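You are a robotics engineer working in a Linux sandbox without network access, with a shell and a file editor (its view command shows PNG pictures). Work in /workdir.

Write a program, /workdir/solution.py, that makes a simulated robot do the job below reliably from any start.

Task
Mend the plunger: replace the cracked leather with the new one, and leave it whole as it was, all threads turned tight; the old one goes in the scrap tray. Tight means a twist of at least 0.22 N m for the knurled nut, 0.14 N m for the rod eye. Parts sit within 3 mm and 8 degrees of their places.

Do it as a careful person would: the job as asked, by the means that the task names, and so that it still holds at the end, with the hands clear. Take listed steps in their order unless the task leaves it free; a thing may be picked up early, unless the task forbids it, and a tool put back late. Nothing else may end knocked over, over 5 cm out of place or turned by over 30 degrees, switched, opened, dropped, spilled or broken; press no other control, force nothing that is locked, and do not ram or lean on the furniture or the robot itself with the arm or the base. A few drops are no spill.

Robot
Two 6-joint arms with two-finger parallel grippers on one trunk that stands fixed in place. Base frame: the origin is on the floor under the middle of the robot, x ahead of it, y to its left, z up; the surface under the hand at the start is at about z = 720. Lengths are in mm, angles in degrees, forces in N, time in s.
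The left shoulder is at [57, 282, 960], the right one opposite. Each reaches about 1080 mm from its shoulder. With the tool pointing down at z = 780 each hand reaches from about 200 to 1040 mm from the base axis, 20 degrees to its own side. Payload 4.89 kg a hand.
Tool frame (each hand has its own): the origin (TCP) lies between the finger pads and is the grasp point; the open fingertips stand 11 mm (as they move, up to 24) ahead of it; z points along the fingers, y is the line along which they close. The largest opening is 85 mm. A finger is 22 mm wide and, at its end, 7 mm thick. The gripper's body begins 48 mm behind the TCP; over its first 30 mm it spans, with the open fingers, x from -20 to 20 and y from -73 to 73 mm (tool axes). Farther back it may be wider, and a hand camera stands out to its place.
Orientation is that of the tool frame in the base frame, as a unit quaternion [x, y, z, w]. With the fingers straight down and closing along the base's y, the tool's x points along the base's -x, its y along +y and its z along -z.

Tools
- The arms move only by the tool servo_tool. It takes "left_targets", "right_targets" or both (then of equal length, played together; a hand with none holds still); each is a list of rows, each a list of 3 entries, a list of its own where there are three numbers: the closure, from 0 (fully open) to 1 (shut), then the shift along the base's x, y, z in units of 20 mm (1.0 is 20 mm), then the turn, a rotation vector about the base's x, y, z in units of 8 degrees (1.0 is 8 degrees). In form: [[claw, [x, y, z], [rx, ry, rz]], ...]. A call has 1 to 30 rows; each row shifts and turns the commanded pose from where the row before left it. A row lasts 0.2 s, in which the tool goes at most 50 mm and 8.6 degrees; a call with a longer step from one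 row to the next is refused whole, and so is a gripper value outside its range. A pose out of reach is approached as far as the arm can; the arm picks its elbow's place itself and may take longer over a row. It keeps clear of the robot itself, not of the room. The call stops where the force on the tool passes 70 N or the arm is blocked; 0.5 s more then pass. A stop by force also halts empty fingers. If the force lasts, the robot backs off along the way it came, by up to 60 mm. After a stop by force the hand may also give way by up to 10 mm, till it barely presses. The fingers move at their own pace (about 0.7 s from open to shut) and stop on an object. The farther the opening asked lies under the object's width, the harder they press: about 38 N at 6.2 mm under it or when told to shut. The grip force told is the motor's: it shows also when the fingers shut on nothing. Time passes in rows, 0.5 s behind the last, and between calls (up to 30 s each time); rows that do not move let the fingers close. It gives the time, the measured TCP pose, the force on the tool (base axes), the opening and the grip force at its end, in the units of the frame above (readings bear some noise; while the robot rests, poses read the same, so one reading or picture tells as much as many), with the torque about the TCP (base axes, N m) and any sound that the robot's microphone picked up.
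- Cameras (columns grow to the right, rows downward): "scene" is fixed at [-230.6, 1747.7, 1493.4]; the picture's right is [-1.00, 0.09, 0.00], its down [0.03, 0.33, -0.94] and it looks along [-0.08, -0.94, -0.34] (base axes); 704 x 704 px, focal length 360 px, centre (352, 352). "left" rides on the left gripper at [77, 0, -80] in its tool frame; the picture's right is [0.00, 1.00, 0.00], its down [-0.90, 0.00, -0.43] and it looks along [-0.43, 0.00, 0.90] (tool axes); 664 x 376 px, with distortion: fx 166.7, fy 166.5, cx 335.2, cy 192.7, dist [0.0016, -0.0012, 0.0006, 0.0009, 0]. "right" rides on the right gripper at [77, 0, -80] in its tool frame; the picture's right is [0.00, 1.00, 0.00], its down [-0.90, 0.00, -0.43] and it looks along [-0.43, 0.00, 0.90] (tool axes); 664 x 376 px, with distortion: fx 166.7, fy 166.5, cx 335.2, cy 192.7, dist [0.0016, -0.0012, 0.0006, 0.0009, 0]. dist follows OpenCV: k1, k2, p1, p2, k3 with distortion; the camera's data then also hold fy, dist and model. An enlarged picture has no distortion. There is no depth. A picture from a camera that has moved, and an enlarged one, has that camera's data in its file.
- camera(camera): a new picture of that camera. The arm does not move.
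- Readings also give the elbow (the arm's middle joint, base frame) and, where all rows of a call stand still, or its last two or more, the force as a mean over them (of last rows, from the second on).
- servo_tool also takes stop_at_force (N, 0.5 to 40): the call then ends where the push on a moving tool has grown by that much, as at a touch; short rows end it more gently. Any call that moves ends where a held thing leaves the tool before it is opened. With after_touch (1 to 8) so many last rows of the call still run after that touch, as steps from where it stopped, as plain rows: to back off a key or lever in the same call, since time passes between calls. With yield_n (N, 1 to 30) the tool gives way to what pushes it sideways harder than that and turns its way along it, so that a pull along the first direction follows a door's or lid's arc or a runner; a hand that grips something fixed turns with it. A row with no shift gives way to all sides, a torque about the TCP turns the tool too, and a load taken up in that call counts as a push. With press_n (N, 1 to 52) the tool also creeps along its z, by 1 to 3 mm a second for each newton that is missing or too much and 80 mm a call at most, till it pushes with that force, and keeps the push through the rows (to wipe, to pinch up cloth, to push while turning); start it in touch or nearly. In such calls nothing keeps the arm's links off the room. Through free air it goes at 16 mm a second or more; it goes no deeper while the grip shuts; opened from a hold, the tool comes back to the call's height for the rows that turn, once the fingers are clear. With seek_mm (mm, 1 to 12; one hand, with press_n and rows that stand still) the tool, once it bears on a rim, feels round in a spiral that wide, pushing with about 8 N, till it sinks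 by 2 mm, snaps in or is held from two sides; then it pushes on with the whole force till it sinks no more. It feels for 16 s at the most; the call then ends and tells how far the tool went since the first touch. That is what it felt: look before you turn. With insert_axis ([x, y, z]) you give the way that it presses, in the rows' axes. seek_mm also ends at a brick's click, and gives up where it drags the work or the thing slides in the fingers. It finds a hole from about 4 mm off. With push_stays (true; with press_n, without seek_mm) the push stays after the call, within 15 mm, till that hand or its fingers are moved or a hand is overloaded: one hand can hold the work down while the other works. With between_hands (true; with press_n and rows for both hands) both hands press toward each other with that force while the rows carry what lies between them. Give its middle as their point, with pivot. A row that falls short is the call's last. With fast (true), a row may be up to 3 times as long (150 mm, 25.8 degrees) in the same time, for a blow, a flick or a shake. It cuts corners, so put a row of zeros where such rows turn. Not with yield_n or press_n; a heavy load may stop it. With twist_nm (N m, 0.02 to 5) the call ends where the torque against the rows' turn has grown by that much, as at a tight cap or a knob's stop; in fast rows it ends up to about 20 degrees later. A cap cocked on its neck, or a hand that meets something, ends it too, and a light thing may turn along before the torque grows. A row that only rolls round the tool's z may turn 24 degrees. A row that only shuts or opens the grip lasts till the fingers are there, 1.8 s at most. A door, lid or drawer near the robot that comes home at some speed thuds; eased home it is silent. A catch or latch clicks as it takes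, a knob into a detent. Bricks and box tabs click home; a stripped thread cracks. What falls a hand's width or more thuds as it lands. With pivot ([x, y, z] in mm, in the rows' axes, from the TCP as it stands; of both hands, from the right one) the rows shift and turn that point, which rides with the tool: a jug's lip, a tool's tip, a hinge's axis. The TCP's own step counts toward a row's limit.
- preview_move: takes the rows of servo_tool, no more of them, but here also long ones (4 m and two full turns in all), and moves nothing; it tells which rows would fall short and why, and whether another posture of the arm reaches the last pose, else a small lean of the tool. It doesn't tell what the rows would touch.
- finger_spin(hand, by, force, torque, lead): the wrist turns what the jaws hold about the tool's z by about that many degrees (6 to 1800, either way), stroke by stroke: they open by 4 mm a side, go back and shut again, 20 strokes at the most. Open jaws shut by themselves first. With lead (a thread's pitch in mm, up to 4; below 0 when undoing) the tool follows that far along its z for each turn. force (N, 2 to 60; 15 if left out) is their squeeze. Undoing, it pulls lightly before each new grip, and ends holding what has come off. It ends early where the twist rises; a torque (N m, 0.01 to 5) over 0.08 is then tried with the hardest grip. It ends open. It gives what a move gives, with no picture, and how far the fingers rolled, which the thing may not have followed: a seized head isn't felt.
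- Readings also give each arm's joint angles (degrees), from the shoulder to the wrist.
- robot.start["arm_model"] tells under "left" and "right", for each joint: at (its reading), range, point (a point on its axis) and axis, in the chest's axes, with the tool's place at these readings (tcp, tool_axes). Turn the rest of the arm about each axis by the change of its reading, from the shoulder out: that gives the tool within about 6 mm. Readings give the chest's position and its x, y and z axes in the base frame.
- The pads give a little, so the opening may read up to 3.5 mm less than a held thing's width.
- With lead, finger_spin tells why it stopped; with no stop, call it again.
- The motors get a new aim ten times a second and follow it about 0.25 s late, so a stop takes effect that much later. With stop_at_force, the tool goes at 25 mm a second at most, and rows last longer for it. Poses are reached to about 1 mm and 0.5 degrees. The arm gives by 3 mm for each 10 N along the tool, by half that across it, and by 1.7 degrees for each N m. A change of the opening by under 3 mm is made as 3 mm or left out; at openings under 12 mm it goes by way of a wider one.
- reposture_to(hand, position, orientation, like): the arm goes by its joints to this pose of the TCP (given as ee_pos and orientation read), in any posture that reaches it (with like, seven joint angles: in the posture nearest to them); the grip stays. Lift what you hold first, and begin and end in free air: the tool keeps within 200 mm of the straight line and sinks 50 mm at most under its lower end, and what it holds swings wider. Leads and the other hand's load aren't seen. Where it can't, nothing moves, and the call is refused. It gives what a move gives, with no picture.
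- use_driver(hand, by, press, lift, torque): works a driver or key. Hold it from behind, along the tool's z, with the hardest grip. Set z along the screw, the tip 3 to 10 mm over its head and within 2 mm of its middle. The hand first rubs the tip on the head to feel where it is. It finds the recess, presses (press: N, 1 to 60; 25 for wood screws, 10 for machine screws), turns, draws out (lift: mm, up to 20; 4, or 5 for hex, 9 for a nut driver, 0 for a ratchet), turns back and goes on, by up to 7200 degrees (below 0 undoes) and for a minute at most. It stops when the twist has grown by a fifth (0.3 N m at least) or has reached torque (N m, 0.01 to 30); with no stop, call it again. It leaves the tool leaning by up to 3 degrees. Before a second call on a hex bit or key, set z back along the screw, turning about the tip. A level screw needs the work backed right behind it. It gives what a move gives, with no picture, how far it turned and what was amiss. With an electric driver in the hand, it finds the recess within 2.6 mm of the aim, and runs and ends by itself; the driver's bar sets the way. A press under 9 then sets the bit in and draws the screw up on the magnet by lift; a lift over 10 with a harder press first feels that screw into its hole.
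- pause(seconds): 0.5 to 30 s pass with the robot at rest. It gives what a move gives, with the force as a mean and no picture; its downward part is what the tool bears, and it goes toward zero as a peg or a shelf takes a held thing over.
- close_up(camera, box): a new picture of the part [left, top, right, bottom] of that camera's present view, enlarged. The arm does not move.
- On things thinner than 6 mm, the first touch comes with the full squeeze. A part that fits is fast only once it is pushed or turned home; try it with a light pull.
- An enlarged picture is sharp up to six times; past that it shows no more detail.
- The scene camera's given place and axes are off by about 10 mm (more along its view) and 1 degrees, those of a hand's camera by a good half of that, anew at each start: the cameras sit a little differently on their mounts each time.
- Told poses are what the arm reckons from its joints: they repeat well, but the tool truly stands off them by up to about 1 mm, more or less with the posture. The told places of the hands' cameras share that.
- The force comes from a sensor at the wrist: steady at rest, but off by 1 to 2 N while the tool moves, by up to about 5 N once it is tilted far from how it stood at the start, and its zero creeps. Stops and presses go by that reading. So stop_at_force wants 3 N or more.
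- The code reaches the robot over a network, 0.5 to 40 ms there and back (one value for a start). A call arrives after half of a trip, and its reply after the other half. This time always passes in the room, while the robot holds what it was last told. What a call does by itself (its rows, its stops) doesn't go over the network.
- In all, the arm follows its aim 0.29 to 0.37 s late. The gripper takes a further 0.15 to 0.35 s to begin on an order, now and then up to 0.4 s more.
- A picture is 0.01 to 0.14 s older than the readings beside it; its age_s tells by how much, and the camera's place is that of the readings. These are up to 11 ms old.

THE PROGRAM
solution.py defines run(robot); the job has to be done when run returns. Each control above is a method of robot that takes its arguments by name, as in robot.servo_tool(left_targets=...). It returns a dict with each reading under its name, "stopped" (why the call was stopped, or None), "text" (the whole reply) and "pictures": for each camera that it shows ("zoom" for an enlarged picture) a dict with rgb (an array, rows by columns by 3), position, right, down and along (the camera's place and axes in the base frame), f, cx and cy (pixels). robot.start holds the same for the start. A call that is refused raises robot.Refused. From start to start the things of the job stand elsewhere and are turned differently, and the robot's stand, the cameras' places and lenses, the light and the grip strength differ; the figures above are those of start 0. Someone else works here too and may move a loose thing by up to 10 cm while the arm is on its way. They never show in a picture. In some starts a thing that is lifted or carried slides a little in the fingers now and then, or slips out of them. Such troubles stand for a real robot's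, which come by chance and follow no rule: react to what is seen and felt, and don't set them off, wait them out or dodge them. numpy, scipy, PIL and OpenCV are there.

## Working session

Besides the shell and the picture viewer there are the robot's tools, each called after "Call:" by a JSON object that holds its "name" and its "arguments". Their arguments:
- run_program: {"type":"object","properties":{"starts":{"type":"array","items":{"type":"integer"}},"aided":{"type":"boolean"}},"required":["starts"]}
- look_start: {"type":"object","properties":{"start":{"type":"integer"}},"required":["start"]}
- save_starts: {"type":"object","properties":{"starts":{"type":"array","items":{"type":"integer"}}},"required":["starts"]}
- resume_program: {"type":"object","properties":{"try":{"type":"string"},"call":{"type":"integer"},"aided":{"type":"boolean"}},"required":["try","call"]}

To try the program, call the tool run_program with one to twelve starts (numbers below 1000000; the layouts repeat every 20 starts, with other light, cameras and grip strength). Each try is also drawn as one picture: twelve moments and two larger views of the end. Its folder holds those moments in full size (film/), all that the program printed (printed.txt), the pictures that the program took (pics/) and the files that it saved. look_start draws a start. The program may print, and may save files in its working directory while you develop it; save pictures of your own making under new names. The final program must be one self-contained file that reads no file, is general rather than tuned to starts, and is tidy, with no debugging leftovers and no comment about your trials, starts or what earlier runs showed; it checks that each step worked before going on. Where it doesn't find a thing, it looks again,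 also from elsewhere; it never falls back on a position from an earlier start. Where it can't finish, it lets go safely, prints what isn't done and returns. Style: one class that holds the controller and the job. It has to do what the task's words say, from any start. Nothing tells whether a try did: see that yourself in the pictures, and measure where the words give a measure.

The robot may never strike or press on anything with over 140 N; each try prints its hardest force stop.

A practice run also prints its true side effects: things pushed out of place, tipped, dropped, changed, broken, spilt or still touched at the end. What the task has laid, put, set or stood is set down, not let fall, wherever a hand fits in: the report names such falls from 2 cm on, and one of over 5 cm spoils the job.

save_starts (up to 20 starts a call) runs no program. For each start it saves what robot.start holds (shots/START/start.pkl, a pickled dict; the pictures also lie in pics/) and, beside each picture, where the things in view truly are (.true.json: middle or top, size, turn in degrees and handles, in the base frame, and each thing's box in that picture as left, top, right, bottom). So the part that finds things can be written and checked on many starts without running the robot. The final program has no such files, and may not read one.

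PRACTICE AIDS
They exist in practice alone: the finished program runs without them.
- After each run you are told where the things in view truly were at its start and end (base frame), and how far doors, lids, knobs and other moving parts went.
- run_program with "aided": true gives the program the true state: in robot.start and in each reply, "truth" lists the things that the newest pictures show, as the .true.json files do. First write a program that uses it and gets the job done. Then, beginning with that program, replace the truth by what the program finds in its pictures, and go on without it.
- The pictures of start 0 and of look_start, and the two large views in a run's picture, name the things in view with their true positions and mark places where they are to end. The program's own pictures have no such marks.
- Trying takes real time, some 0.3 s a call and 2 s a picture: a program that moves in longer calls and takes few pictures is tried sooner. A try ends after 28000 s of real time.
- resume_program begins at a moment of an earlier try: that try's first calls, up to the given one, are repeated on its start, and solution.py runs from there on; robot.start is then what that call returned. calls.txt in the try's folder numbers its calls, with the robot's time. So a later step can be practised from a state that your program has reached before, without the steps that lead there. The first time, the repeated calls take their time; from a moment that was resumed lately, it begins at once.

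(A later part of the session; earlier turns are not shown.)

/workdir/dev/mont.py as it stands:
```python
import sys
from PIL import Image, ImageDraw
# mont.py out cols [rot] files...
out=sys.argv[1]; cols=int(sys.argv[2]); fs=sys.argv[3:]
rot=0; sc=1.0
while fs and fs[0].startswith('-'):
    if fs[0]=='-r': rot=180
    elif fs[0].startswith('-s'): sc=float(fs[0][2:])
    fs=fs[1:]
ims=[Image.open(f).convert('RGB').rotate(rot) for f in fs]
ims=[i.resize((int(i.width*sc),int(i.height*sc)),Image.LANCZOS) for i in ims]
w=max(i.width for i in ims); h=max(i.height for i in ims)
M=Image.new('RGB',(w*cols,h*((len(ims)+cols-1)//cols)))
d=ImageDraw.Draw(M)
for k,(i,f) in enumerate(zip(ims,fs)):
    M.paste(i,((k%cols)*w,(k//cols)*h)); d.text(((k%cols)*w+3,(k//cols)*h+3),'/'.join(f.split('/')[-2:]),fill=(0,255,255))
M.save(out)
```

```bash
cd /workdir; f=""; for s in 21210 21412 21919; do f="$f $(ls runs/035_start$s/pics/*_zoom.png | tail -4 | head -1)"; done
python3 dev/mont.py /tmp/a.png 3 -s0.7 $f
for s in 21210 21716; do echo $s; ls runs/035_start$s/pics | grep -v json | awk -F_ '$1>340' | tr '\n' ' '; echo; done
echo 62318; ls runs/035_start62318/pics | grep -v json | awk -F_ '$1>170 && $1<320' | tr '\n' ' '; cmp solution.py runs/035_start62318/solution.py && cmp solution.py runs/034_start10002/solution.py && echo same
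```

```text
21210
369_zoom.png 370_zoom.png 371_zoom.png 372_right.png 374_zoom.png 380_zoom.png 382_zoom.png 383_right.png 384_zoom.png 386_right.png 387_zoom.png 388_right.png 390_zoom.png 398_zoom.png 405_zoom.png 406_zoom.png 407_zoom.png 408_right.png 410_zoom.png 417_zoom.png 424_zoom.png 425_zoom.png 426_zoom.png 427_right.png 429_zoom.png 436_zoom.png 493_zoom.png 494_zoom.png 495_zoom.png 496_zoom.png 
21716
387_zoom.png 388_zoom.png 389_zoom.png 390_right.png 392_zoom.png 399_zoom.png 401_zoom.png 402_right.png 403_zoom.png 405_right.png 406_zoom.png 407_right.png 409_zoom.png 418_zoom.png 425_zoom.png 426_zoom.png 427_zoom.png 428_right.png 430_zoom.png 439_zoom.png 446_zoom.png 447_zoom.png 448_zoom.png 449_right.png 451_zoom.png 458_zoom.png 515_zoom.png 516_zoom.png 517_zoom.png 518_zoom.png 
62318
204_zoom.png 206_zoom.png 207_zoom.png 208_right.png 210_zoom.png 221_right.png 222_zoom.png 225_right.png 226_zoom.png 228_zoom.png 230_zoom.png 231_zoom.png 232_right.png 234_zoom.png 244_zoom.png 245_right.png 246_zoom.png 255_zoom.png 257_zoom.png 258_zoom.png 259_right.png 263_left.png 264_zoom.png 266_left.png 267_zoom.png 269_left.png 270_zoom.png 272_left.png 273_zoom.png 275_zoom.png 283_zoom.png 288_zoom.png 289_zoom.png 294_zoom.png 295_left.png 297_zoom.png 304_zoom.png same
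```

View /tmp/a.png

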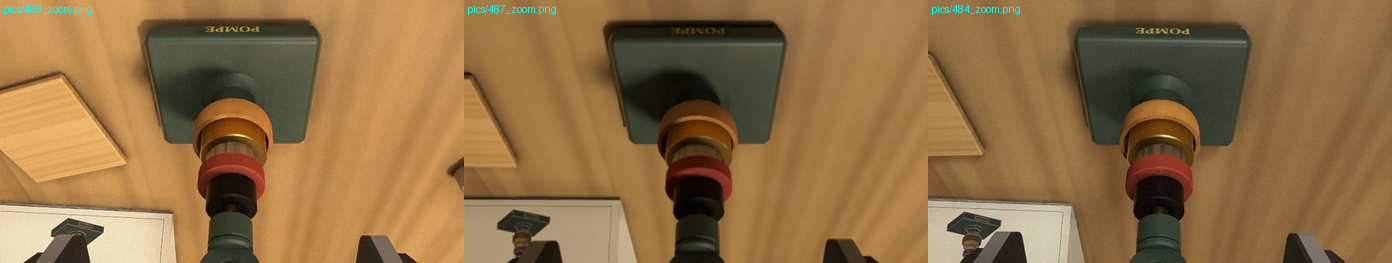

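```bash
cd /workdir; python3 dev/mont.py /tmp/b.png 4 -s0.55 runs/035_start21210/pics/{374_zoom,380_zoom,383_right,384_zoom}.png runs/035_start21716/pics/{392_zoom,399_zoom,402_right,403_zoom}.png runs/035_start62318/pics/{244_zoom,245_right,246_zoom,255_zoom}.png
```

```text
(no output)
```

View /tmp/b.png

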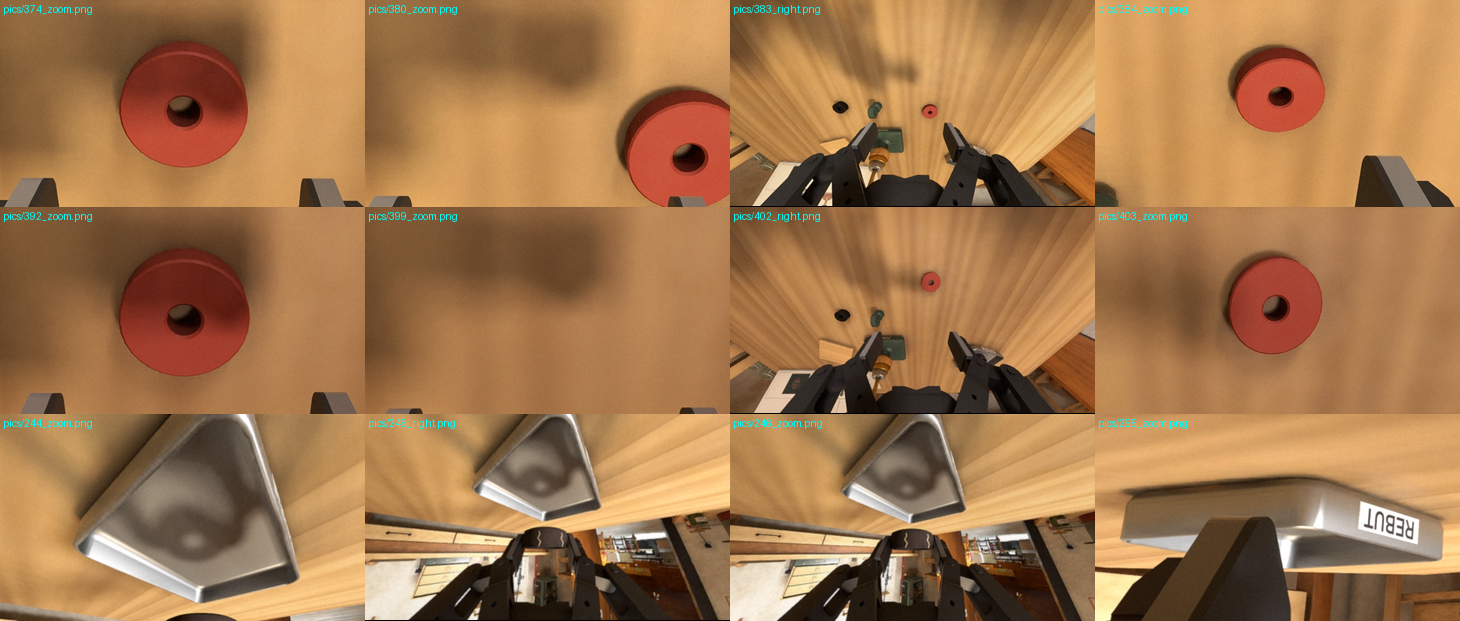

